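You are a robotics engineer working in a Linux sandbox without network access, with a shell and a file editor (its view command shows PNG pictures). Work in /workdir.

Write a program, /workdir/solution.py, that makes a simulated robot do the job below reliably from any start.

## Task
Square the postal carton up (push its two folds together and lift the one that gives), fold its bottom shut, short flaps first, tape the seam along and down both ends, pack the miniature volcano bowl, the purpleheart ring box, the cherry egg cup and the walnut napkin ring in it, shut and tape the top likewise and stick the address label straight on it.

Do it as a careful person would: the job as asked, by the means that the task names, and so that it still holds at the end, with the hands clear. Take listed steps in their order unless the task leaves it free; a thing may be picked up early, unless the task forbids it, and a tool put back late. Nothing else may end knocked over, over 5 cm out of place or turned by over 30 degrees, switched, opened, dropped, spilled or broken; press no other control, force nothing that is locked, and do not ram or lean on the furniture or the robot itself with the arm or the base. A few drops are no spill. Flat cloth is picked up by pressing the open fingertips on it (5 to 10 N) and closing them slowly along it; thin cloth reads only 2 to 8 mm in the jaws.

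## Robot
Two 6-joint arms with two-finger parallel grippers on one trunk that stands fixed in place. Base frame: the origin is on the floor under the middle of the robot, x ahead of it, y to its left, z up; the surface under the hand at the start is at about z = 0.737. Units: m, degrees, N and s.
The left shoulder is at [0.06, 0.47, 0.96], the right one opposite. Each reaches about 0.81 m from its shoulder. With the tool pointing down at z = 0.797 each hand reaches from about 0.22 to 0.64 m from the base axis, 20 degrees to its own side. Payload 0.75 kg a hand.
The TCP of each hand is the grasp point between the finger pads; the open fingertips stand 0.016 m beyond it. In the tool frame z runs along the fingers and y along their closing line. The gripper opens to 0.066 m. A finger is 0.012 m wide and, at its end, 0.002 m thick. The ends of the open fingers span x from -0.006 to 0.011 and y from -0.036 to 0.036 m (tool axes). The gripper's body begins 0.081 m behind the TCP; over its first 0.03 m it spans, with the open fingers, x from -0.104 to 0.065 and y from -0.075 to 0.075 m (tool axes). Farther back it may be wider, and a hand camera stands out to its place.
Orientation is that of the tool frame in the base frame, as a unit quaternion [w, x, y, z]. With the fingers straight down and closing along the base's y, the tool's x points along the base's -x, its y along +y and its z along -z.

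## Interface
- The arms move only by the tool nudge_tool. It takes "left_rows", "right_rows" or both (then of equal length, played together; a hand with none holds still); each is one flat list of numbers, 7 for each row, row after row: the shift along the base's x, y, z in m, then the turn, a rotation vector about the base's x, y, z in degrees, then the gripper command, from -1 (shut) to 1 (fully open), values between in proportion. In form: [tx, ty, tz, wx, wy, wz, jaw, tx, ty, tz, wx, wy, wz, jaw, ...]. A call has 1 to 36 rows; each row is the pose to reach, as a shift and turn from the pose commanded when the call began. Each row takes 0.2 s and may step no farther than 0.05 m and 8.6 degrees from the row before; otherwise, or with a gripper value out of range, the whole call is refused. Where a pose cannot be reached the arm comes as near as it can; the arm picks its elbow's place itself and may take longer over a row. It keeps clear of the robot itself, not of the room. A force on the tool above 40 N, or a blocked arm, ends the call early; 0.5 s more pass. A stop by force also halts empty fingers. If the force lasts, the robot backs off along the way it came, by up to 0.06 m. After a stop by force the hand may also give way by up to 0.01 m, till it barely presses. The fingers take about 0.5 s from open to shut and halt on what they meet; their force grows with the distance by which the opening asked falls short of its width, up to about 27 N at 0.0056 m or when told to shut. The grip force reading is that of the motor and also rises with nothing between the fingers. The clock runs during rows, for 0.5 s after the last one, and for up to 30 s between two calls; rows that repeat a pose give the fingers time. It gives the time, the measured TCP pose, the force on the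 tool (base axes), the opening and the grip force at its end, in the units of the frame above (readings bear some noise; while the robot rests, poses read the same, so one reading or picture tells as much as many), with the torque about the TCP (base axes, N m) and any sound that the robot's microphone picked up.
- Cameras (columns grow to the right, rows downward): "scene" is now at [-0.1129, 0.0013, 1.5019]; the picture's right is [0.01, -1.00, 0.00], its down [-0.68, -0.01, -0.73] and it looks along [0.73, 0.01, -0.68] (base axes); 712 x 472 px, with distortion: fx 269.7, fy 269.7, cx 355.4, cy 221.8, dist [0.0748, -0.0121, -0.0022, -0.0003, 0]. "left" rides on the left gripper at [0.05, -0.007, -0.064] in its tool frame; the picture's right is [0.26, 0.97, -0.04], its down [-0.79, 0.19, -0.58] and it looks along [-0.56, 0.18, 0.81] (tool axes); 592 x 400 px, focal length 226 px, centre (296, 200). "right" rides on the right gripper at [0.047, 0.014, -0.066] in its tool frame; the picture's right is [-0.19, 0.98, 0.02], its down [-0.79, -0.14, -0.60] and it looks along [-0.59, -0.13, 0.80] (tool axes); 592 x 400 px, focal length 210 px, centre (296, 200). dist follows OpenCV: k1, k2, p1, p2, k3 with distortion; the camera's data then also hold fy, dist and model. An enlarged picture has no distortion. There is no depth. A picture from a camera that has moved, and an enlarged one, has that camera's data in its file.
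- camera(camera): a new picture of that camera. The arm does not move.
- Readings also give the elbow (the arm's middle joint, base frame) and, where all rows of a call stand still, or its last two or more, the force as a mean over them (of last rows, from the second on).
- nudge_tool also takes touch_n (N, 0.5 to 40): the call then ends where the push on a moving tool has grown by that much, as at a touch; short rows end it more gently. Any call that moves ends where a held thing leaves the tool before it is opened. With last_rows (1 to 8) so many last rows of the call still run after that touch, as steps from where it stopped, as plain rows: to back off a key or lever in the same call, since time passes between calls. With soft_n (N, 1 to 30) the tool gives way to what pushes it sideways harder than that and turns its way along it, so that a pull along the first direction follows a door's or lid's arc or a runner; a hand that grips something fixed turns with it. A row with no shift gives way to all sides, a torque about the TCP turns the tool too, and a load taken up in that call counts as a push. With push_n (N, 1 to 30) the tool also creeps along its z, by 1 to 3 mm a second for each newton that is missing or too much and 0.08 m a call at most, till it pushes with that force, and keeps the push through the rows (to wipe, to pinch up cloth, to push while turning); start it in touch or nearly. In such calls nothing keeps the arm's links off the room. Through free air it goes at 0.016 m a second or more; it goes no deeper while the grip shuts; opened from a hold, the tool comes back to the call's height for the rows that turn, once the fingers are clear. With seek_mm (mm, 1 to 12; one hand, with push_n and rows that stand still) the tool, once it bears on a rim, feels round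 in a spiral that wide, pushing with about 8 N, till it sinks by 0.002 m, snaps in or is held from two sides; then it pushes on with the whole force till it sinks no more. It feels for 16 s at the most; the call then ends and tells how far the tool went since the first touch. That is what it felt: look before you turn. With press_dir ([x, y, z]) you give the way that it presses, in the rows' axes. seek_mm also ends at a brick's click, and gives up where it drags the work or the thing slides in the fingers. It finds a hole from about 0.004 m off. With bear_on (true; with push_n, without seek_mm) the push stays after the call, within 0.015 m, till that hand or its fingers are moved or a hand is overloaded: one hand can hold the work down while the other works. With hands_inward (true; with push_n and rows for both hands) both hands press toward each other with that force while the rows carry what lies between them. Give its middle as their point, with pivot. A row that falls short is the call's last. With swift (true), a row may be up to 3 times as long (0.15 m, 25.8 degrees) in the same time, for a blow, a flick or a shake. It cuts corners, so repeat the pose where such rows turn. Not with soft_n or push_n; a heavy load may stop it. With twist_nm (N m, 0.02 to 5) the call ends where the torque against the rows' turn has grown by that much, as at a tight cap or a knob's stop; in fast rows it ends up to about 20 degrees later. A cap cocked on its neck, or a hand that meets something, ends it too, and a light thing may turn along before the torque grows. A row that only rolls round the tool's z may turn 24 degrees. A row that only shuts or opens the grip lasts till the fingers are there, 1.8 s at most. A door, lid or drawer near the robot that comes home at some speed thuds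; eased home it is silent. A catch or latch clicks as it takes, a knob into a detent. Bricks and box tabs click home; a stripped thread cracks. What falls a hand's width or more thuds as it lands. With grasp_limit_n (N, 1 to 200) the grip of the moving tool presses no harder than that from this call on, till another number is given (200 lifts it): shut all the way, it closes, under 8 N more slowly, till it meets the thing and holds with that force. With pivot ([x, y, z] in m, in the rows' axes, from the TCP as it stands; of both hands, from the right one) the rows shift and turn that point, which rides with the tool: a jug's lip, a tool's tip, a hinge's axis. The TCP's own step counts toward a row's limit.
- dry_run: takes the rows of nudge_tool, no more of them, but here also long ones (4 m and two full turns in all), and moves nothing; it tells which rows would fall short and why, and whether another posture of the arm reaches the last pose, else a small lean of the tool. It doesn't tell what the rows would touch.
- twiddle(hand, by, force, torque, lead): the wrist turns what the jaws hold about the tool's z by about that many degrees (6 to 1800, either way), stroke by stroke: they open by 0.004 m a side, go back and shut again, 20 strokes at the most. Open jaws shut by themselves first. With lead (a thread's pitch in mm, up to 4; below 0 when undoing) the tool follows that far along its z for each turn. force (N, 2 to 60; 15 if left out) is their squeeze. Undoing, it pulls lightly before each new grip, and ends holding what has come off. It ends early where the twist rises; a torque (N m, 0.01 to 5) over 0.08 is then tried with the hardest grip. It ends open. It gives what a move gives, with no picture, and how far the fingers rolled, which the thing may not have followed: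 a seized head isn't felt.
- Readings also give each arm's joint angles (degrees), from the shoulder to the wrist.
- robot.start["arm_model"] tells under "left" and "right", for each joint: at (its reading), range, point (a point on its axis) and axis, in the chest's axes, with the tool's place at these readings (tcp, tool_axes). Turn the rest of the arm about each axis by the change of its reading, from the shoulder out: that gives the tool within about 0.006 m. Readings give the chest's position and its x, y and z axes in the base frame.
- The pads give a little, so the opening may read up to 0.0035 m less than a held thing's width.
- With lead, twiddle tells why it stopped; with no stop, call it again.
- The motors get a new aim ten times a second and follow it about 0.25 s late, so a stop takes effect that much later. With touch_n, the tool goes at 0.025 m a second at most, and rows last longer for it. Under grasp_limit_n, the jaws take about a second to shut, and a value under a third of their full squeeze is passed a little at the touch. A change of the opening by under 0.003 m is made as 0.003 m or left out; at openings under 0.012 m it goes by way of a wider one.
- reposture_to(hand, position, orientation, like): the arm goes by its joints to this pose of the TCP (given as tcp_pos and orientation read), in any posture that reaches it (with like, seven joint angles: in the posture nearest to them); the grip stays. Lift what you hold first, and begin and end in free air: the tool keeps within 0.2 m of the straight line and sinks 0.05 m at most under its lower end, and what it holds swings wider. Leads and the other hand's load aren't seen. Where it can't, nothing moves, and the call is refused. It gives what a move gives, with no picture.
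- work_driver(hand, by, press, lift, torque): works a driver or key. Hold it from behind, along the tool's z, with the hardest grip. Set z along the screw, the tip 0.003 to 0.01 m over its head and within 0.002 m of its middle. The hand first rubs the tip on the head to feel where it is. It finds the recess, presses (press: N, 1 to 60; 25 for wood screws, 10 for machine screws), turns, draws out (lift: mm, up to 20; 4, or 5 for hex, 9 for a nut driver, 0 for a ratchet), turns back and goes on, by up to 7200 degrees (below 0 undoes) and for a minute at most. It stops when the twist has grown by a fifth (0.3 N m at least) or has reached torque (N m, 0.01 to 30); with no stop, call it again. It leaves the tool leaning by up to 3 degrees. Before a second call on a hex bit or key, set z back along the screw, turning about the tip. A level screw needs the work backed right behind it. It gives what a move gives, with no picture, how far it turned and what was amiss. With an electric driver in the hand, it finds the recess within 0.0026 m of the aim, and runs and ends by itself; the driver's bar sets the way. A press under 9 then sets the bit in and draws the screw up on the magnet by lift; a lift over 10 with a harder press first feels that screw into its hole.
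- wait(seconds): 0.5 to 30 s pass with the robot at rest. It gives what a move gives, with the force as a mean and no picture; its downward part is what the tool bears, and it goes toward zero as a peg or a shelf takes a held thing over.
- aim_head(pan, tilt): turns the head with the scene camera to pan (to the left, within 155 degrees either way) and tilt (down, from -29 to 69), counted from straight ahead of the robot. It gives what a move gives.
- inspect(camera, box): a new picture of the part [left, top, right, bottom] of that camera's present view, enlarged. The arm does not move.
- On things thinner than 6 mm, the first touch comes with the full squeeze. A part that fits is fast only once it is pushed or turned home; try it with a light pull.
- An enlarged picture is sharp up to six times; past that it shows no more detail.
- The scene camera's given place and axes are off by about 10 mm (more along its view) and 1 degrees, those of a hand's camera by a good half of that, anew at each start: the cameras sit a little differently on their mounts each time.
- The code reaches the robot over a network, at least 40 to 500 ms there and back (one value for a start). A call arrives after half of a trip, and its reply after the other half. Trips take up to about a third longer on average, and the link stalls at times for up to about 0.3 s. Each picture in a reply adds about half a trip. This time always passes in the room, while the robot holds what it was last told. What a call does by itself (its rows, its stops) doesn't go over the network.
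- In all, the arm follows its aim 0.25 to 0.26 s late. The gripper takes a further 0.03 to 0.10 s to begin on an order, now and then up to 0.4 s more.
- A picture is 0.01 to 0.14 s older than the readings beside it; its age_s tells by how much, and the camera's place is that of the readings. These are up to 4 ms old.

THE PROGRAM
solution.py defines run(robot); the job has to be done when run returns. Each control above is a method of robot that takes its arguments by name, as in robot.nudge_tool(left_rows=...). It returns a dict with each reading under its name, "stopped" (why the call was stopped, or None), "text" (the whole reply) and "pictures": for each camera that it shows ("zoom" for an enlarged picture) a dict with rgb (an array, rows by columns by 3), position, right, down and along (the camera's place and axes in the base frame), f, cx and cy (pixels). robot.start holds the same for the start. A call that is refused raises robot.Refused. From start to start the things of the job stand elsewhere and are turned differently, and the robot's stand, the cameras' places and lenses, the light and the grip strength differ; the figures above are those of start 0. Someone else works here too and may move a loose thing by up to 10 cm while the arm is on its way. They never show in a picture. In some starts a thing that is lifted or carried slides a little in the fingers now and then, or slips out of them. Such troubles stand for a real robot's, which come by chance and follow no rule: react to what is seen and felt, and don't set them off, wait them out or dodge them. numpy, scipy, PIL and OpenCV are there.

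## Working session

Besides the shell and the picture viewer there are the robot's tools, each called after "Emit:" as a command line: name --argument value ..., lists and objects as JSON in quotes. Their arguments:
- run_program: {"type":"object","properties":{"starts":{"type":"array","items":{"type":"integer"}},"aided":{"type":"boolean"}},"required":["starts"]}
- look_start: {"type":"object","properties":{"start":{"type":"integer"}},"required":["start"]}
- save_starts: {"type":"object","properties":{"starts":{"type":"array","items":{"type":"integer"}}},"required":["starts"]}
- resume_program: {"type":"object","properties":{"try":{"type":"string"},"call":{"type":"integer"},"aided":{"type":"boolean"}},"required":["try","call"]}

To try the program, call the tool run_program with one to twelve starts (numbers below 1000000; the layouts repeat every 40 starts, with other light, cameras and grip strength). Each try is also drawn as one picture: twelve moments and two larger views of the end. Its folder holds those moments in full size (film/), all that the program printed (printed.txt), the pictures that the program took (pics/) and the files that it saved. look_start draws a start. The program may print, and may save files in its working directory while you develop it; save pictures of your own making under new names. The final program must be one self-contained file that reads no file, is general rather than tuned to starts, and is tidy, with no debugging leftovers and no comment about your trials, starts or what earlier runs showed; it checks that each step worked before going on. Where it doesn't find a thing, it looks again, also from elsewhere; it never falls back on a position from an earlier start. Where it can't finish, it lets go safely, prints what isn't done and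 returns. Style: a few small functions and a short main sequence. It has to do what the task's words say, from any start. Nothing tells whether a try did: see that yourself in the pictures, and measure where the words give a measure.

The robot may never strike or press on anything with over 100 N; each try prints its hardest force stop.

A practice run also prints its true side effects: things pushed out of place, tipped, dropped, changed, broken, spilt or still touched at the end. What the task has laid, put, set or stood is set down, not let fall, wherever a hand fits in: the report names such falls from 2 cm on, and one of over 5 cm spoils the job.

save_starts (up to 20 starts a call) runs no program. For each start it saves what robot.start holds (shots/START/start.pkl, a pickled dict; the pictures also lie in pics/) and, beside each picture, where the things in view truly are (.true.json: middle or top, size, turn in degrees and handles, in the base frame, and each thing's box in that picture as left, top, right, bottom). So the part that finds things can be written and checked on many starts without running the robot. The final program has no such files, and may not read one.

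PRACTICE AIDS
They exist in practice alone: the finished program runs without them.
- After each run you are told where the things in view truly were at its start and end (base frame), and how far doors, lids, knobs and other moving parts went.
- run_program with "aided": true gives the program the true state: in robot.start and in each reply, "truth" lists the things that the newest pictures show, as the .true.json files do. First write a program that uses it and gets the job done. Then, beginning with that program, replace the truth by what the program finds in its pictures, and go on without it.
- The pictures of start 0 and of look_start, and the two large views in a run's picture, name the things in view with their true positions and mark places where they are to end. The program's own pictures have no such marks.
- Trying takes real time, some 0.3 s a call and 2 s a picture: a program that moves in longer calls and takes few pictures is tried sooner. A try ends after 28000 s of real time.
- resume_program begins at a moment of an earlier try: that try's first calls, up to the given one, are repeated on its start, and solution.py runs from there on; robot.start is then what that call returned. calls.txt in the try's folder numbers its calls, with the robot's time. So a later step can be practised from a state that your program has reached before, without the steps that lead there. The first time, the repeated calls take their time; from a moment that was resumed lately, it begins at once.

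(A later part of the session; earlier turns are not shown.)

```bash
        return min(ease(arm, [pose, above(pose)], solids), 0.7) - pose.R[2, 2] / 2

    def ways(arm, lean):
        first, grip = best_of((room(arm, grip), grip) for grip in grips(item, lean))
        for (mark, *spot), yaw in product(spots, range(-120, 121, 20)):
            place, askew = moved(grip, turn(Z, yaw), item.centre, np.array(spot)), abs(item.along @ heading(PACKING_YAW + 90 - yaw))
            yield first + room(arm, place) + mark - abs(yaw) / 1500 - 80 * item.half[0] * askew, (arm, grip, place, spot, yaw)
    arm, grip, place, spot, yaw = best_of(way for arm in g.arms for lean in range(-60, 61, 15) for way in ways(arm, lean))[1]
    log('  shift', name, arm.side, fmt(item.centre * 1000), '->', fmt(np.array(spot) * 1000), yaw, fmt([s[0] * 100 for s in spots]), 'ease', fmt([100 * ease(arm, [p, above(p)], solids) for p in (grip, place)]), f'{grip.R[2, 2]:.2f}')  # dbg
    pick(g, arm, name, grip, 0.08)
    put(arm, name, place, 0.08)
    g.things[name] = thing._replace(place=(*spot[:2], thing.place[2] + yaw, *thing.place[3:]))
    g.swing(*PARK)
    g.see(name)


def packing_grip(g, item, solids):
    """How easily the right hand takes an item, leaning as it must in the box, and its grip for that."""
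    def mark(pose):
        easy = min(ease(g.right, [pose, above(pose), above(pose, 0.205)], solids), 0.8)
        return easy - abs(joints("right", pose.p, pose.R)[6]) / 1000 if easy > 0 else easy
    return best_of((mark(pose), pose) for pose in grips(item, PACKING_LEAN))


def box_walls(box):
    """The walls and the flaps of the upright box, as blocks."""
    sides = zip((box.left, box.seam, -box.left, -box.seam), box.flaps, 2 * ((SHORT, LONG), (LONG, SHORT)))
    points = [(box.lid + (span + BOARD) / 2 * out + r * slope(out, 90 + fold), out, length)
              for out, fold, (span, length) in sides for r in np.linspace(0, FLAP, 4)]
    return [Solid(point, out, (0, length / 2), BOARD / 2, point[2] + BOARD) for point, out, length in points]


def put_in(g, name, grip):
    """Lower an item to its own place on the floor of the box."""
    box, walls, (along, row) = g.carton, box_walls(g.carton), SLOTS[name]
    spot = np.array([*box.centre[:2], g.table]) + axes(box.seam) @ (along, 0.031 * row, 2 * BOARD + 0.002)
    places = [moved(grip, turn(Z, box.yaw + 90 * row + yaw) @ turn(Y, PACKING_LEAN) @ DOWN @ grip.R.T, g.things[name].solid.centre, spot)
              for yaw in range(-30, 31, 3)]
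    place = max(places, key=lambda pose: min(margin(joints("right", pose.p, pose.R)) / 500,
                                             *(clearance(above(pose, z), walls) for z in (0, 0.03, 0.06))))
    log('  in', name, round(1000 * clearance(place, walls)), round(margin(joints("right", place.p, place.R))))  # dbg
    pick(g, g.right, name, grip, 0.205)
    put(g.right, name, place, 0.195)
    del g.things[name]


def unpacked(g):
    return [name for name in ITEMS if name in g.things]


def pack_one(g):
    """Pack an item that the right hand can take; if there is none, bring one within its reach."""
    items = {name: g.see(name).solid for name in unpacked(g)}
    options = {name: packing_grip(g, item, g.solids(name)) for name, item in items.items()}
    name = max(items, key=lambda name: options[name][0])
    log('  pack', name, fmt([100 * o[0] for o in options.values()]))  # dbg
    if options[name][0] > 0.2 - 0.1 * g.attempt:
        return put_in(g, name, options[name][1])
    name = min(items, key=lambda name: norm(items[name].centre[:2] - (0.3, 0.12)))
    solids = g.solids(name)
    shift_item(g, name, lambda item: packing_grip(g, item._replace(along=heading(PACKING_YAW), half=(0.003, 0)), solids)[0] - item.centre[0])
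E
cat > f_carton.py <<'E'


BENCH, SEAM = np.array([0.40, -0.125, 0]), -18


def bench_place(g):
    """Where the carton stands for folding, taping and packing, as a block."""
    places = [Solid(BENCH + [x, y, g.table], heading(SEAM), (LONG / 2 + BOARD, SHORT / 2 + BOARD), 0.0, g.table + WALL + FLAP)
              for x in (0, -0.01, -0.02) for y in np.arange(-0.04, 0.05, 0.01)]
    fixed = g.solids("carton", *ITEMS)
    return max(places, key=lambda place: 2 * min(0.035, *(gap(place, solid) for solid in fixed)) - norm((place.centre - BENCH)[:2]))


def footprint(flat):
    return Solid(flat.centre, flat.seam, ((LONG + SHORT) / 2, WALL / 2 + FLAP), 0.0, flat.centre[2] + 0.007)


def slide_way(flat, to, count=6):
    """The flat carton on its way to another place; it shifts early and turns late."""
    return [flat._replace(centre=flat.centre + t * (2 - t) * (to.centre - flat.centre), yaw=flat.yaw + t * t * (to.yaw - flat.yaw))
            for t in np.linspace(0, 1, count)]


def on_top(flat, left, force=0.0, up=0.0):
    """Fingertips on top of the flat carton, toward its two folds."""
    top = flat.centre + (0.007 + up) * Z
    return (tip_at(top - 0.14 * flat.seam, tool_axes(left, -Z), -0.4, -force * Z),
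            tip_at(top + 0.06 * flat.seam, tool_axes(-Z, heading(-150)), -0.4, -force * Z))


def slide(g, flat, to):
    """Press on the flat carton with both hands and slide it to another place."""
    way = slide_way(flat, to, 9)
    left = max((slope(heading(yaw), -pitch) for pitch in (75, 60, 45) for yaw in (-100, -85, -30, -15)),
               key=lambda left: ease(g.left, [on_top(t, left)[0] for t in way]))
    g.approach("carton", *on_top(flat, left, up=0.08))
    g.move(on_top(flat, left, up=0.02), free=True)
    g.move(*(on_top(t, left, 5, -0.003) for t in way), step=0.008)
    g.move(on_top(to, left), on_top(to, left, up=0.08))


def on_folds(carton, angle, force=0.0, out=0.0, up=(0, 0), tilt=11):
    """The corner of one left finger in the left fold, the flanks of the right fingers on the right fold.

    That finger stands on the table, so its tilt sets its corner to the crease's height. From square on,
    the right hand bears down so that the table alone holds the carton."""
    u, v, left = carton.seam, carton.left, left_fold(carton)
    right = left + LONG * u + SHORT * slope(u, angle)
    t = np.interp(angle, (15, 70), (0, 1))
    R = turn(Z, 55 * max(0, 1 - 1.7 * t)) @ turn(v, (tilt - 44) * t * t - tilt) @ turn(u, -32 * (1 - t * t)) @ tool_axes(-Z, -u)
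    return (finger_at(left - (0.008 + out) * u + (0.002 + 0.003 * t + up[0]) * Z, R, v, force * (0.5 - 0.4 * t) * u),
            tip_at(right + (0.008 + 0.012 * t + out) * u + (up[1] - 0.004 + 0.003 * t) * Z, turn(v, -26 * t) @ tool_axes(-Z, u), 0.3,
                   -force * slope(u, np.interp(angle, (0, 80, 92, 110), (0, 32, 72, 85)))))


def strength(point):
    """How hard the right arm can push sideways at a point before it counts as blocked."""
    return min(27, 0.052 * STIFFNESS[0] / norm(point[:2] - (0.06, -0.47)) ** 2)


def push_folds(g, carton, tilt):
    """Push the folds together and lift the right one, which gives, so far over that the walls spring back to square."""
    def go(*steps):
        g.move(*(on_folds(carton, max(angle, carton.angle), force, out, up, tilt) for angle, force, out in steps), step=0.008, swing=5)

    def go_right(*steps):
        g.right.move(*(on_folds(carton, angle, force, 0, up)[1] for angle, force in steps), step=0.006)
    g.approach("carton", *on_folds(carton, carton.angle, 0, 0.008, (0.08, 0.08), tilt))
    g.hoped = [lying(left_fold(carton), carton.yaw, angle) for angle in (20, 45, 70, 88)]
    g.move(*(on_folds(carton, carton.angle, 0, 0.008, (z, z), tilt) for z in (0.02, 0.008)), free=True)
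    up, flat = (0.008 - feel_down(g.left), 0), carton.angle < 6
    if flat:
        feel_down(g.right)
        up = up[0], g.right.p[2] + 0.003 - on_folds(carton, carton.angle)[1].p[2]
    go((0, 0, 0.008), (0, 8, 0))
    span = norm(g.left.tip - g.right.tip)
    for force in (13, 18, 21, 23, 25, 27) if flat else (14,):
        go((8, force, 0))
        if norm(g.right.sent.p - g.right.p) > 0.053 or norm(g.right.force) > 23:
            break
    note(g, f'up {fmt(np.array(up) * 1000)} force {force} span {span:.3f}')  # dbg
    go((12, force - 2, 0), (17, 18, 0), (24, 13, 0), (40, 7, 0))
    note(g, f'span {norm(g.left.tip - g.right.tip):.3f}')  # dbg
    if norm(g.left.tip - g.right.tip) > span + 0.012:
        go((20, 6, 0), (0, 4, 0), (0, 0, 0.005))
        raise Failed("the carton did not open")
    go((55, 5, 0), (70, 4, 0), (80, 4, 0), (92, 10, 0))
    note(g, 'square')  # dbg
    g.left.move(above(shifted(g.left.goal, -0.01 * carton.seam), 0.06), above(shifted(g.left.goal, -0.15 * carton.seam), 0.16))
    go_right(*((angle, 9) for angle in np.linspace(100, 142, 5)))
    g.call("wait", seconds=10)
    note(g, 'over')  # dbg
    go_right((125, 5), (110, 3), (100, 0))
    g.right.move(above(shifted(g.right.goal, 0.04 * carton.seam)), step=0.015)


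def leaning_room(flat, solid):
    """How far a block is from the left wall when that leans out past square."""
    reach = min(0.125, 1.35 * (solid.top - flat.centre[2] + 0.012))
    return gap(solid, footprint(flat._replace(centre=flat.centre - reach * flat.seam))) - 0.008


def hinders(item, flat, to, bench):
    """Whether an item is in the way of sliding the carton to a place, squaring it there and standing it on the bench."""
    return (gap(item, bench) < 0.03 or (item.centre - bench.centre) @ heading(SEAM + 90) < 0.125 or leaning_room(to, item) < 0
            or min(clearance(on_folds(to, angle, out=0.015)[0], [item]) for angle in (2, 45, 90)) < 0.008
            or to is not flat and min(gap(item, footprint(t)) for t in slide_way(flat, to)[1:]) < 0.008)


def squaring_place(g, flat, bench):
    """The place for squaring that the hands reach well and that asks for the least moving about."""
    fixed, items = g.solids("carton", *ITEMS), [g.things[name].solid for name in ITEMS]

    def mark(to):
        hands = [on_folds(to, 2, out=0.008), on_folds(to, 45), on_folds(to, 90), (on_folds(to, 90)[0], on_folds(to, 142)[1])]
        room = min(ease(arm, poses, fixed) for arm, poses in zip(g.arms, zip(*hands)))
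        if room < 0:
            return room - 9
        gaps = [min(gap(footprint(t), solid) for solid in [PLATFORM, *fixed]) for t in slide_way(flat, to)]
        return (min(room, 0.6) + 50 * min(0, min(gaps) - min(gaps[0], 0.015), *(leaning_room(to, solid) for solid in fixed))
                + strength(hands[0][1].p) / 20 - 0.15 * sum(hinders(item, flat, to, bench) for item in items) - 0.15 * (to is not flat)
                - norm(to.centre - flat.centre) - abs(to.yaw - flat.yaw) / 200)
    return max([flat] + [flat._replace(centre=np.array([x, y, flat.centre[2]]), yaw=yaw) for x in np.arange(0.36, 0.45, 0.02)
                         for y in np.arange(-0.26, -0.05, 0.02) for yaw in (flat.yaw, -90, -75, -60)], key=mark)


def make_room(g, flat, to, bench):
    for name in ITEMS:
        item = g.things[name].solid
        if hinders(item, flat, to, bench):
            shift_item(g, name, lambda there: -norm(there.centre - item.centre)
                       - 2 * hinders(there._replace(centre=there.centre - 0.005 * Y, half=(0, 0), round=0.035), flat, to, bench))


def square_up(g):
    bench = bench_place(g)
    for _ in range(3 if g.carton.angle < 10 else 0):
        flat, to = g.carton, squaring_place(g, g.carton, bench)
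        log('  place', fmt(flat.centre[:2] * 1000), round(flat.yaw), '->', fmt(to.centre[:2] * 1000), round(to.yaw), 'bench', fmt(bench.centre * 1000))  # dbg
        make_room(g, flat, to, bench)
        if to is flat:
            break
        slide(g, flat, to)
        see_carton(g, *slide_way(flat, to)[3:])
    push_folds(g, g.carton, (11, 7, 15)[g.attempt % 3])


def stand(g):
    """Take the open carton by a long bottom flap and stand it on its top flaps."""
    carton, (u, v, w) = g.carton, g.carton.axes.T
    to = Carton(bench_place(g).centre + (FLAP + WALL / 2) * Z, SEAM, 180 - carton.angle, UPRIGHT)
    hinge = carton.centre + (SHORT * slope(u, carton.angle) + BOARD * w) / 2 - (WALL / 2 + BOARD) * v

    def way(bend, yaw):
        grip = tip_at(hinge - 0.038 * v, turn(w, yaw) @ tool_axes(v, u), SHUT)
        bent, edge = moved(grip, turn(u, -bend), hinge, hinge), hinge - FLAP * v
        around = moved(grip, turn(u, -bend), edge, edge + min(bend, 25) * 0.0006 * w)._replace(jaw=OPEN)
        last = moved(grip, to.axes @ turn(Z, 180) @ carton.axes.T, carton.centre, to.centre)
        return [shifted(around, -0.06 * around.R[:, 2]), around, bent, last]
    near, around, bent, last = way(*max(product(range(0, 41, 5), (-20, 0, 20, 40)),
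                                        key=lambda c: min(ease(g.right, way(*c)), 0.8) - c[0] / 200 - c[1] / 1000))
    log('  stand ease', round(ease(g.right, [near, around, bent, last]), 2))  # dbg
    g.approach("carton", right=above(near, 0.05))
    g.hoped = [to]
    g.right.move(near, free=True)
    g.right.move(around, step=0.015)
    g.right.move(bent, step=0.015, hold=1)
    note(g, 'pinch')  # dbg
    check_grip(g.right, "flap", 0.0008)
    hanging = moved(last, turn(Z, (carton.yaw - SEAM) % 360 - 180), last.p, [*(bent.p + last.p)[:2] / 2, last.p[2] + 0.07])
    g.right.move(above(bent, 0.04), hanging, above(last, 0.07), above(last, 0.015), step=0.02, free=True)
    note(g, 'hang')  # dbg
    g.right.move(last, last._replace(jaw=0), step=0.008, hold=2)
    g.right.move(above(g.right.goal))


def on_flap(hinge, inward, angle, radius, force):
    """A point on the outside of a flap that is folded in by an angle, and the push that folds it on."""
    along, push = slope(inward, 90 - angle), slope(inward, -angle)
    return hinge + radius * along - BOARD * push, force * push


def on_short_flaps(box, angle, radius, force=0.0, gap=0.066):
    """One finger of each hand on a short flap; the other comes down outside the end wall."""
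    for s in (1, -1):
        point, push = on_flap(box.rim - s * (LONG / 2 * box.seam + 0.012 * box.left), s * box.seam, angle, radius, force)
        yield finger_at(point, tool_axes(slope(-s * box.left, -64), s * box.left), s * box.seam, push, gap)


def fold_short_flaps(g):
    """Fold both short flaps in so far that they spring back to level."""
    def go(*steps, **options):
        g.move(*(on_short_flaps(g.carton, *step) for step in steps), **options)
    g.hoped = [g.carton._replace(flaps=(g.carton.flaps[0], 92, g.carton.flaps[2], 92))]
    g.swing(*on_short_flaps(g.carton, -15, 0.1))
    go((-25, 0.06), free=True)
    go((0, 0.055, 1), (20, 0.052, 4), (45, 0.05, 5), (70, 0.046, 5), (95, 0.042, 5), (125, 0.042, 5),
       (138, 0.044, 5, 0.052), (146, 0.045, 3, 0.036), (156, 0.046, 0, 0.024), step=0.007, hold=3)
    g.call("wait", seconds=7)
    note(g, 'short')  # dbg
    go((125, 0.044, 0), (90, 0.044), (15, 0.075), step=0.015)
    g.move(*([shifted(arm.goal, SIDE[arm.side] * out * g.carton.left + 0.035 * Z) for arm in g.arms] for out in (0.04, 0.16)))


def on_long_flaps(box, angle, radius, force=0.0):
    """Both open fingers of each hand on a long flap."""
    for inward in (-box.left, box.left):
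        point, push = on_flap(box.rim - SHORT / 2 * inward + BOARD * Z - 0.025 * box.seam, inward, angle, radius, force)
        yield tip_at(point, tool_axes(slope(inward, -32), -Z), OPEN, push)


def fold_long_flaps(g):
    """Fold both long flaps in, which also squares the box and turns it to suit the hands."""
    def go(box, *steps, **options):
        g.move(*(on_long_flaps(box, *step) for step in steps), **options)
    shut = g.carton._replace(yaw=SEAM, angle=90, flaps=(53, 90, 53, 90))
    g.hoped = [shut]
    g.swing(*on_long_flaps(g.carton, -45, 0.13))
    go(g.carton, (-50, 0.065), free=True)
    go(g.carton, (-25, 0.06), (-5, 0.06), step=0.007)
    go(shut, (0, 0.058, 3), (20, 0.058, 6), (45, 0.058, 6), (70, 0.056, 6), (90, 0.052, 7), step=0.007)
    g.call("wait", seconds=6)
    note(g, 'long')  # dbg
    go(shut, (70, 0.056), (20, 0.07), (-45, 0.13), step=0.015)


def on_walls(point, seam, roll, force=0.0, out=0.0, pitch=7):
    """The open fingers of both hands on the long walls; they grip only when nearly square to them."""
    for left in (np.cross(Z, seam), np.cross(seam, Z)):
        yield tip_at(point + (SHORT / 2 + BOARD + out) * left, tool_axes(slope(-left, -pitch), slope(-seam, 18 - roll)), 0.6, -force * left)


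def tip_over(g):
    """Squeeze the box ahead of its middle and tip it onto the face that is toward the robot."""
    box, bench, seam = g.carton, bench_place(g).centre, heading(SEAM)
    if box.upright:
        half, ahead, to, g.hoped = 0.109, 0.012, bench - 0.025 * seam, [Carton(bench - 0.02 * seam, SEAM, 90, ON_END, base=90)]
    else:
        half, ahead, to, g.hoped = 0.0545, 0.032, bench - 0.02 * seam, [Carton(bench, SEAM, 90, UPRIGHT, base=90)]
    foot, height = np.array([*box.centre[:2], g.table]) + ahead * box.seam, half + ahead
    way = [on_walls(foot + t * (to - foot) + (0.018 + slope(X, 90 * t) @ (0.13, 0, height)) * Z, heading(box.yaw + t * (SEAM - box.yaw)), 90 * t, 8)
           for t in np.linspace(0, 1, 10)]
    first, last = partial(on_walls, foot + 0.13 * Z, box.seam, 0), partial(on_walls, to + height * Z, seam, 90)
    g.swing(*on_walls(foot + 0.19 * Z, box.seam, 0, 0, 0.06, 20))
    g.move(first(0, 0.015), free=True)
    g.move(first(0), first(8), step=0.008)
    g.move(*way, last(8), last(0), step=0.012, swing=5)
    note(g, 'tipped')  # dbg
    g.move(*(on_walls(to + (height + up) * Z, seam, 90, 0, out, pitch) for up, out, pitch in ((0.005, 0.015, 10), (0.1, 0.06, 20), (0.16, 0.06, 20))))


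def in_long_flaps(box, angle, radius, force=0.0):
    """One finger of each hand on the inside of a long flap."""
    for inward, pitch in ((-box.left, 55), (box.left, 75)):
        point, push = on_flap(box.rim - SHORT / 2 * inward + BOARD * Z, inward, angle, radius, 1)
        yield finger_at(point + BOARD * push, tool_axes(slope(box.seam, -pitch), -box.seam), inward, -force * push)


def spread_flaps(g):
    """Bend the long flaps outward to make room for the hand."""
    def go(*steps, **options):
        g.move(*(in_long_flaps(g.carton, *step) for step in steps), **options)
    g.hoped = [g.carton._replace(flaps=(-20, 0, -20, 0))]
    g.swing(*in_long_flaps(g.carton, 0, 0.12))
    go((10, 0.09), (20, 0.055), free=True)
    go((0, 0.052, 1), (-20, 0.052, 5), (-48, 0.052, 5), step=0.007)
    g.call("wait", seconds=5)
    note(g, 'spread')  # dbg
    go((-30, 0.055), (0, 0.08), (0, 0.12))
E
cat > g_tape.py <<'E'


ROLLER, NOSE, GRIP = np.array([[0.141, -0.05, 0.029], [0.153, -0.05, 0], [-0.05, -0.017, 0.023]])
GUN = Tool(np.array([0.142, 0.036, 0.136]), np.array([0.085, -0.02, 0.085]), 4.4)
DROOP = turn((4, 1, 2.5), -4.8) @ turn(Y, -48) @ turn(X, 180)
HELD = Pose(GUN.tip - DROOP @ ROLLER, DROOP)


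def on_gun(gun, droop, slip=0.0):
    """The right hand on the handle of the tape gun, which has its nose on the table and droops by an angle."""
    return Pose(gun.p + gun.R @ (NOSE + turn(Y, droop) @ (GRIP - slip * X - NOSE)), tool_axes(-Z, gun.R[:, 0]), SHUT)


def wrist_within(pose, sign):
    """The pose with the wrist rolled one way round, and short of its stop."""
    q = joints("right", pose.p, pose.R)
    if q is None:
        raise Failed("the tape gun is out of reach")
    sign = sign or np.sign(q[6])
    q[6] = sign * min(sign * q[6] % 360, 173)
    return pose._replace(R=tool_pose("right", q)[1]), sign


def gun_way(gun, slip=0.0):
    """The hand lifts the handle, and the gun droops in the fingers until the handle rests against the hand."""
    sign = wrist_within(on_gun(gun, 0), 0)[1]
    way = [wrist_within(on_gun(gun, droop, slip), sign)[0] for droop in (0, 12, 24, 36, 48)]
    return way + [above(way[-1], 0.04), above(way[0], 0.3)]


def take_gun(g):
    gun = g.see("tape gun").pose
    if norm(gun.p - g.gun_home.p) > 0.04:
        g.gun_home = gun
    way, arm = gun_way(gun), g.right
    g.approach("tape gun", right=above(way[0], 0.15)._replace(jaw=OPEN))
    arm.move(above(way[0], 0.045)._replace(jaw=0.6), free=True)
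    arm.move(way[0]._replace(jaw=0.6), way[0], step=0.012, hold=3, grasp_limit_n=10)
    check_grip(arm, "tape gun", 0.012)
    arm.tool = GUN
    arm.move(*way[1:6], step=0.015, hold=5)
    arm.move(*way[5:], step=0.02, grasp_limit_n=200)
    g.swing(*PARK)


def put_gun(g):
    way, arm = gun_way(g.gun_home, 0.012)[::-1], g.right
    arm.move(PARK[1]._replace(jaw=SHUT))
    arm.swing(way[0])
    arm.move(*way[1:3], step=0.02)
    arm.tool = FINGERS
    arm.move(*way[3:], step=0.012, grasp_limit_n=10)
    arm.move(way[-1]._replace(jaw=0.6), hold=2, grasp_limit_n=200)
    arm.move(above(arm.goal, 0.15))
    note(g, 'gun back', 'tape gun')  # dbg


def on_lid(box, along, across, force=0.0):
    """Both left fingers on the shut flaps, so far toward the robot and to the right."""
    return tip_at(box.lid - along * box.seam - across * box.left + 0.006 * Z, tool_axes(slope(-box.left, -30), -Z), 0.6, -force * Z)


def hold_flaps(g):
    """Lay the left fingers across both long flaps, at the near end of the seam."""
    on = partial(on_lid, g.carton, 0.065)
    g.left.swing(above(on(0.03), 0.085))
    g.left.move(above(on(0.03), 0.06), free=True)
    g.left.move(above(on(0.03), 0.035), on(0.014, 8), on(0.014, 12), step=0.008)
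    thing = g.look_closely("carton", [as_thing(g.carton._replace(flaps=4 * [88]), g.table)])[1]
    seen(g, 'carton', thing, 0)  # dbg
    if min(as_carton(thing).flaps[::2]) < 72:
        raise Failed("the long flaps did not stay down")
    g.hoped, g.carton = [g.carton], as_carton(thing)._replace(flaps=4 * [90])


def hold_box(g):
    """Move the left fingers to the left flap, clear of the tape."""
    on = partial(on_lid, g.carton, 0.015, -0.056)
    g.left.move(above(g.left.goal, 0.02), above(on(), 0.018), step=0.015, free=True)
    g.left.move(on(), on(13), step=0.008)


class Taping:
    """Steers the roller of the held gun by sight. Places are (toward the robot, right, up) from the middle of the lid."""

    def __init__(self, g):
        self.g, self.arm, self.held, self.fix, self.error = g, g.right, HELD, np.zeros(3), np.zeros(6)
        match, error = fit(g.look(corners(self.model(*self.error)), 0.05), self.model, self.error, (0.005, 0.005, 0.005, 8, 8, 8), (16, 8, 4, 2, 1))
        gun = self.gun(error)
        self.held = Pose((gun.p - self.arm.p) @ self.arm.R, self.arm.R.T @ gun.R)
        note_gun(self, match, error)  # dbg
        if match < 0.15 or norm(error[3:]) > 16:
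            raise Failed("the tape gun hangs askew")

    def gun(self, error):
        R = Rot.from_rotvec(np.radians(error[3:])).as_matrix() @ self.arm.R
        return Pose(self.arm.p + error[:3] + R @ self.held.p, R @ self.held.R)

    def model(self, *error):
        return placed(rigid_shape("tape gun"), self.gun(error))

    def sight(self):
        """Look where the box is, and at which place the roller."""
        g, box = self.g, as_thing(self.g.carton, self.g.table)
        shot = g.look(corners([*self.model(*self.error), *box.parts[::3]]), 0.025)
        match, self.error = best_of(fit(shot, self.model, guess, (0.003, 0.003, 0.003, 4, 4, 4), hiders=[corners(box.parts)])
                                    for guess in (self.error, np.zeros(6)))
        x, y, yaw = fit(shot, lambda *place: box.model(*place, *box.place[3:]), box.place[:3], (0.002, 0.002, 1), (4, 2, 1), self.model(*self.error))[1]
        g.carton, gun = g.carton._replace(centre=np.array([x, y, g.carton.centre[2]]), yaw=yaw), self.gun(self.error)
        note_gun(self, match, self.error)  # dbg
        check_grip(self.arm, "tape gun", 0.012)
        return (gun.p + gun.R @ ROLLER - g.carton.lid) @ axes(-g.carton.seam)

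    def pose(self, place, tilt, push=NO_PUSH):
        B = axes(-self.g.carton.seam)
        R = B @ turn(Y, tilt) @ np.column_stack([-Z, -X, Y]) @ turn(Y, max(0, tilt - 10) / 12) @ self.held.R.T
        return Pose(self.g.carton.lid + B @ (place + self.fix) - R @ (self.held.p + self.held.R @ ROLLER), R, SHUT, B @ push)

    def go(self, *steps, step=0.006):
        self.arm.move(*(self.pose(*s) for s in steps), step=step)

    def correct(self, place, normal=NO_PUSH, gain=1.0):
        """Look how far the roller is from a place, and allow for that from now on; along a normal it is the push that counts."""
        arm, miss = self.arm, self.sight() - place
        lag = (arm.p - arm.goal.p + (arm.R - arm.goal.R) @ GUN.tip) @ axes(-self.g.carton.seam)
        self.fix += gain * (normal * ((lag + miss) @ normal) - miss)
        log('miss', fmt(miss * 1000), 'lag', fmt(lag * 1000), 'fix', fmt(self.fix * 1000))  # dbg
        if np.abs(self.fix).max() > 0.06:
            raise Failed("the tape gun does not follow the seam")
        return miss

    def set_on(self, place, tilt, normal, force):
        """Press the roller on the box at a place, with its middle on the seam."""
        for _ in range(3):
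            self.go((place + 0.014 * normal, tilt), step=0.015)
            if norm(self.correct(place + 0.014 * normal) / (2, 1, 2)) < 0.004:
                break
        for last in (False, False, True):
            self.go((place + 0.008 * normal, tilt), (place, tilt), (place, tilt, -force * normal))
            if abs(self.correct(place, normal)[1]) < 0.005 or last:
                break
            self.arm.move(shifted(self.arm.goal, axes(-self.g.carton.seam) @ normal * 0.012)._replace(push=NO_PUSH))

    def roll(self, start, end, tilt, normal, force, stride):
        push = force * (0.3 * unit(end - start) - normal)
        for place in np.linspace(start, end, int(np.ceil(norm(end - start) / stride)) + 1)[1:]:
            pose = self.pose(place, tilt, push)
            self.arm.move(self.arm.goal._replace(push=pose.push), pose, step=0.005)
            self.correct(place, normal, 0.7)


def tape(g):
    """Hold the long flaps down, roll tape up the far end, along the seam and down the near end, and cut it there."""
    def at(along, height):
        return np.array([along, 0, height])
    take_gun(g)
    t, end = Taping(g), LONG / 2 + BOARD + 0.012
    hold_flaps(g)
    t.go((at(-0.14, 0.01) + 0.14 * Y, 6), (at(-0.145, -0.02), 6), step=0.02)
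    t.set_on(at(-end, -0.052), 6, -X, 4.5)
    t.roll(at(-end, -0.052), at(-end, -0.006), 6, -X, 4.5, 0.02)
    t.go((at(-end - 0.01, 0), 6), (at(-end - 0.01, 0.026), 6))
    t.set_on(at(-0.1, 0.012), 6, Z, 9)
    t.roll(at(-0.1, 0.012), at(-0.01, 0.012), 3, Z, 9, 0.026)
    hold_box(g)
    t.correct(at(-0.01, 0.012), Z)
    t.roll(at(-0.01, 0.012), at(0.1, 0.012), 6, Z, 9, 0.03)
    t.go((at(0.1, 0.026), 15), (at(0.105, 0.028), 62), (at(end + 0.014, 0.026), 62), step=0.012)
    t.set_on(at(end, -0.01), 62, X, 6)
    t.roll(at(end, -0.01), at(end, -0.056), 62, X, 6, 0.02)
    t.go((at(end, -0.056), 44, -3 * X), (at(end - 0.005, -0.056), 33, -3 * X))
    t.go((at(0.16, -0.05), 30), (at(0.16, 0.08), 30), step=0.015)
    g.left.move(above(g.left.goal))
    put_gun(g)


def covered(shot, box, start, end, slack):
    """Whether a strip that is yellower than the card runs all the way between two places of the box, give or take some sideways."""
    line = box.lid + np.linspace(start, end, 12) @ [box.seam, Z]

    def yellow(*offsets):
        return sample(shot.tone, shot.pixel(line[:, None] + np.outer(offsets, box.left)))[..., 2].mean(1)
    marks = max((yellow(c - 0.014, c - 0.008, c + 0.008, c + 0.014) - yellow(c - 0.045, c - 0.035, c + 0.035, c + 0.045)
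                 for c in np.linspace(-slack, slack, 9)), key=np.mean)
    log('  covered', fmt(marks * 100))  # dbg
    return np.sort(marks)[1] > 0.15


def taped(g):
    """Look at the seam and the near end with the head, and at the far end with the right hand's camera."""
    box, end = g.carton, LONG / 2 + BOARD
    shot = g.look(corners(g.things["carton"].parts[::3]), 0.02)
    if not (covered(shot, box, (0.098, 0), (-0.098, 0), 0.005) & covered(shot, box, (-end, -0.008), (-end, -0.045), 0.005)):
        return False
    g.right.swing(Pose(box.lid + 0.16 * box.seam + 0.035 * Z, tool_axes(-Z, box.seam), OPEN))
    shot = g.look(box.lid + end * box.seam - 0.03 * Z, 0.09, "right")
    g.swing(*PARK)
    return covered(shot, box, (end, -0.018), (end, -0.036), 0.02)
E
cat > h_label.py <<'E'


NIP, BESIDE = 0.014, 0.032


def on_label(label, yaw, pitch, jaw, back=0.0):
    """The left fingers, one over the other, at the near edge of the label, or so far back from there."""
    along = label.R @ heading(yaw)
    return tip_at(label.p - (LABEL[0] / 2 - NIP) * label.R[:, 0] - back * along, tool_axes(slope(along, -pitch), np.cross(along, Z)), jaw)


def label_place(box):
    return Pose(box.lid + BESIDE * box.left + 0.001 * Z, axes(box.seam))


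def see_label(g, length):
    """The match and the pose of the label, of which so long a part, from its far edge on, lies on the lid."""
    box, place = g.carton, label_place(g.carton)
    guess = Thing(lambda: [block((LABEL[0] - length) / 2 * X, np.diag([length, *LABEL[1:]]))], place.p[2], (*place.p[:2], box.yaw), (0.008, 0.008, 5))
    shot = g.look(place.p, 0.1)
    shot.keep_white()
    match, found = fit(shot, guess.model, guess.place, guess.spread, (16, 8, 4, 2, 1))
    seen(g, 'label', guess._replace(place=found), match)  # dbg
    return match, guess._replace(place=found).pose


def take_label(g):
    """Pinch the label where it stands out from the feeder and peel it off; gives the angle at which the hand holds it."""
    label, solids = above(g.see("label feeder").pose, FEEDER), g.solids("label feeder")

    def mark(yaw):
        poses = on_label(label, yaw, 18, -0.2, 0.05), on_label(label, yaw, 18, -0.2)
        return min(0.8, ease(g.left, poses, solids), ease(g.left, [on_label(label_place(g.carton), yaw, 27, SHUT)])) - abs(yaw) / 100
    yaw = max(range(-25, 26, 5), key=mark)
    log('  label yaw', yaw, round(mark(yaw), 2))  # dbg
    on = partial(on_label, label, yaw, 18)
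    g.approach("label feeder", above(on(-0.2, 0.05), 0.1))
    g.left.move(above(on(-0.2, 0.05), 0.004), above(on(-0.2, 0.025), 0.004), step=0.02, free=True)
    g.left.move(above(on(-0.2), 0.004), above(on(SHUT), 0.006), step=0.008, hold=3)
    note(g, 'pinch', 'label')  # dbg
    g.left.move(*(above(on(SHUT, 0.3 * up), up) for up in (0.01, 0.1)), step=0.006)
    note(g, 'lifted', 'label')  # dbg
    return yaw


def dab(g, label, along, force, up=0.0):
    return tip_at(label.p + along * label.R[:, 0] + up * Z, tool_axes(-Z, -g.carton.seam), 0.2, -force * Z)


def stick_label(g):
    """Lay the label beside the seam, set it straight by sight, pin it with the right hand and press it on all along."""
    yaw, place = take_label(g), label_place(g.carton)
    on = partial(on_label, place, yaw)
    g.left.move(above(on(18, SHUT), 0.1), step=0.02, free=True)
    g.left.move(above(on(18, SHUT), 0.04), above(on(22, SHUT), 0.02), step=0.006)
    for _ in range(4):
        match, label = see_label(g, 0.06)
        if match < 0.2:
            raise Failed("the label is not in the hand")
        if norm(label.p - place.p) < 0.004 and norm(rotvec(label.R @ place.R.T)) < 1.5:
            break
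        on = partial(on_label, moved(on.args[0], place.R @ label.R.T, label.p, place.p), yaw)
        g.left.move(above(on(22, SHUT), 0.035), above(on(22, SHUT), 0.02), step=0.004)
    g.left.move(above(on(27, SHUT), 0.009), step=0.004)
    g.right.swing(dab(g, label, 0.04, 0, 0.15))
    g.right.move(dab(g, label, 0.04, 0, 0.02), free=True)
    g.right.move(dab(g, label, 0.04, 0), dab(g, label, 0.04, 7), step=0.006)
    note(g, 'pinned', 'label')  # dbg
    g.left.move(g.left.goal._replace(jaw=-0.8), hold=2)
    g.left.move(above(on(27, -0.8, 0.04), 0.011), step=0.004)
    g.left.move(above(shifted(on(27, -0.8, 0.06), 0.14 * g.carton.left)))
    for along in np.linspace(0.049, -0.049, 7):
        g.right.move(above(g.right.goal, 0.012), dab(g, label, along, 0, 0.012), dab(g, label, along, 0), dab(g, label, along, 7), step=0.006, hold=2)
    g.right.move(above(g.right.goal))


def labelled(g):
    match, label = see_label(g, LABEL[0])
    return match > 0.3 and abs(label.R[:, 0] @ g.carton.left) < 0.09
E
cat > i_job.py <<'E'


def let_go(g):
    """Put down what the hands hold and take them clear."""
    trouble = Failed, g.robot.Refused
    if g.right.tool.weight and g.right.gap > 0.012:
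        with suppress(*trouble):
            g.right.move(above(g.right.goal, np.clip(1.1 - g.right.p[2], 0.04, 0.12)), step=0.015)
            put_gun(g)
    for arm in g.arms:
        arm.tool = FINGERS
        with suppress(*trouble):
            if arm.goal.jaw == SHUT and arm.gap > 0.001:
                feel_down(arm, 0.25)
            arm.move(Pose(arm.p, arm.R, min(OPEN, (arm.gap + 0.012) / 0.033 - 1)), hold=2, grasp_limit_n=200)
            arm.move(above(arm.goal, np.clip(1 - arm.p[2], 0.04, 0.2)), step=0.015)


def until(g, step, done):
    """Take a step, and again as long as a look shows that it is not done."""
    reason = "it did not work"
    for g.attempt in range(6):
        g.hoped = []
        begin(g, step)  # dbg
        try:
            step(g)
        except (Failed, g.robot.Refused) as trouble:
            reason = trouble
            note(g, f'FAILED {trouble} @{traceback.extract_tb(trouble.__traceback__)[1].lineno}')  # dbg
            let_go(g)
        see_carton(g, *g.hoped, g.carton)
        if done(g):
            return
    raise Failed(reason)


def shutting(end):
    return [(f"folding the short {end} flaps", fold_short_flaps, lambda g: min(g.carton.flaps[1::2]) > 82),
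            (f"folding the long {end} flaps", fold_long_flaps, lambda g: min(g.carton.flaps[::2]) > 35),
            (f"taping the {end}", tape, taped)]


JOB = [("squaring the carton up", square_up, lambda g: g.carton.angle > 75),
       ("standing it on end", stand, lambda g: g.carton.upright),
       *shutting("bottom"),
       ("turning it over", tip_over, lambda g: g.carton.upright and g.carton.base),
       ("spreading the top flaps", spread_flaps, lambda g: max(g.carton.flaps[::2]) < -6),
       *((f"packing thing {k}", pack_one, lambda g, k=k: len(unpacked(g)) <= 4 - k) for k in (1, 2, 3, 4)),
       *shutting("top"),
       ("sticking the label on", stick_label, labelled)]


def run(robot):
    g, to_do = Worker(robot), list(JOB)
    try:
        survey(g)
        while to_do:
            until(g, *to_do[0][1:])
            del to_do[0]
        print("The carton is packed, taped and labelled.")
    except (Failed, robot.Refused) as trouble:
        let_go(g)
        print(f"Stopped, as {trouble}. Not done: " + "; ".join(name for name, _, _ in to_do))
E
python3 - <<'E'
f='/workdir/src/c_vision.py'; a=open(f).read()
a=a.replace('''        edges = (cv2.Sobel(self.tone, -1, 1, 0) + 1j * cv2.Sobel(self.tone, -1, 0, 1)) ** 2
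        edges = (edges / (np.median(np.abs(edges), (0, 1)) + 1e-6)).sum(-1)
        self.edges = np.float32(np.dstack([edges.real, edges.imag]) / (np.abs(edges) + 30)[..., None])
''','''        edges = (cv2.Sobel(self.tone, -1, 1, 0) + 1j * cv2.Sobel(self.tone, -1, 0, 1)) ** 2
        edges = (edges / (np.median(np.abs(edges), (0, 1)) + 1e-6)).sum(-1)
        self.edges = np.float32(np.dstack([edges.real, edges.imag]) / (np.abs(edges) + 30)[..., None])

    def keep_white(self):
        """Keep only the edges around what is whitest."""
        white = cv2.morphologyEx(self.tone[..., 0] - self.tone[..., 2], cv2.MORPH_CLOSE, np.ones((15, 15)))
        self.edges *= cv2.morphologyEx(np.uint8(white > np.percentile(white, 98) - 0.3), cv2.MORPH_GRADIENT, np.ones((9, 9)))[..., None]
''')
open(f,'w').write(a)
E
```

```text
(no output)
```

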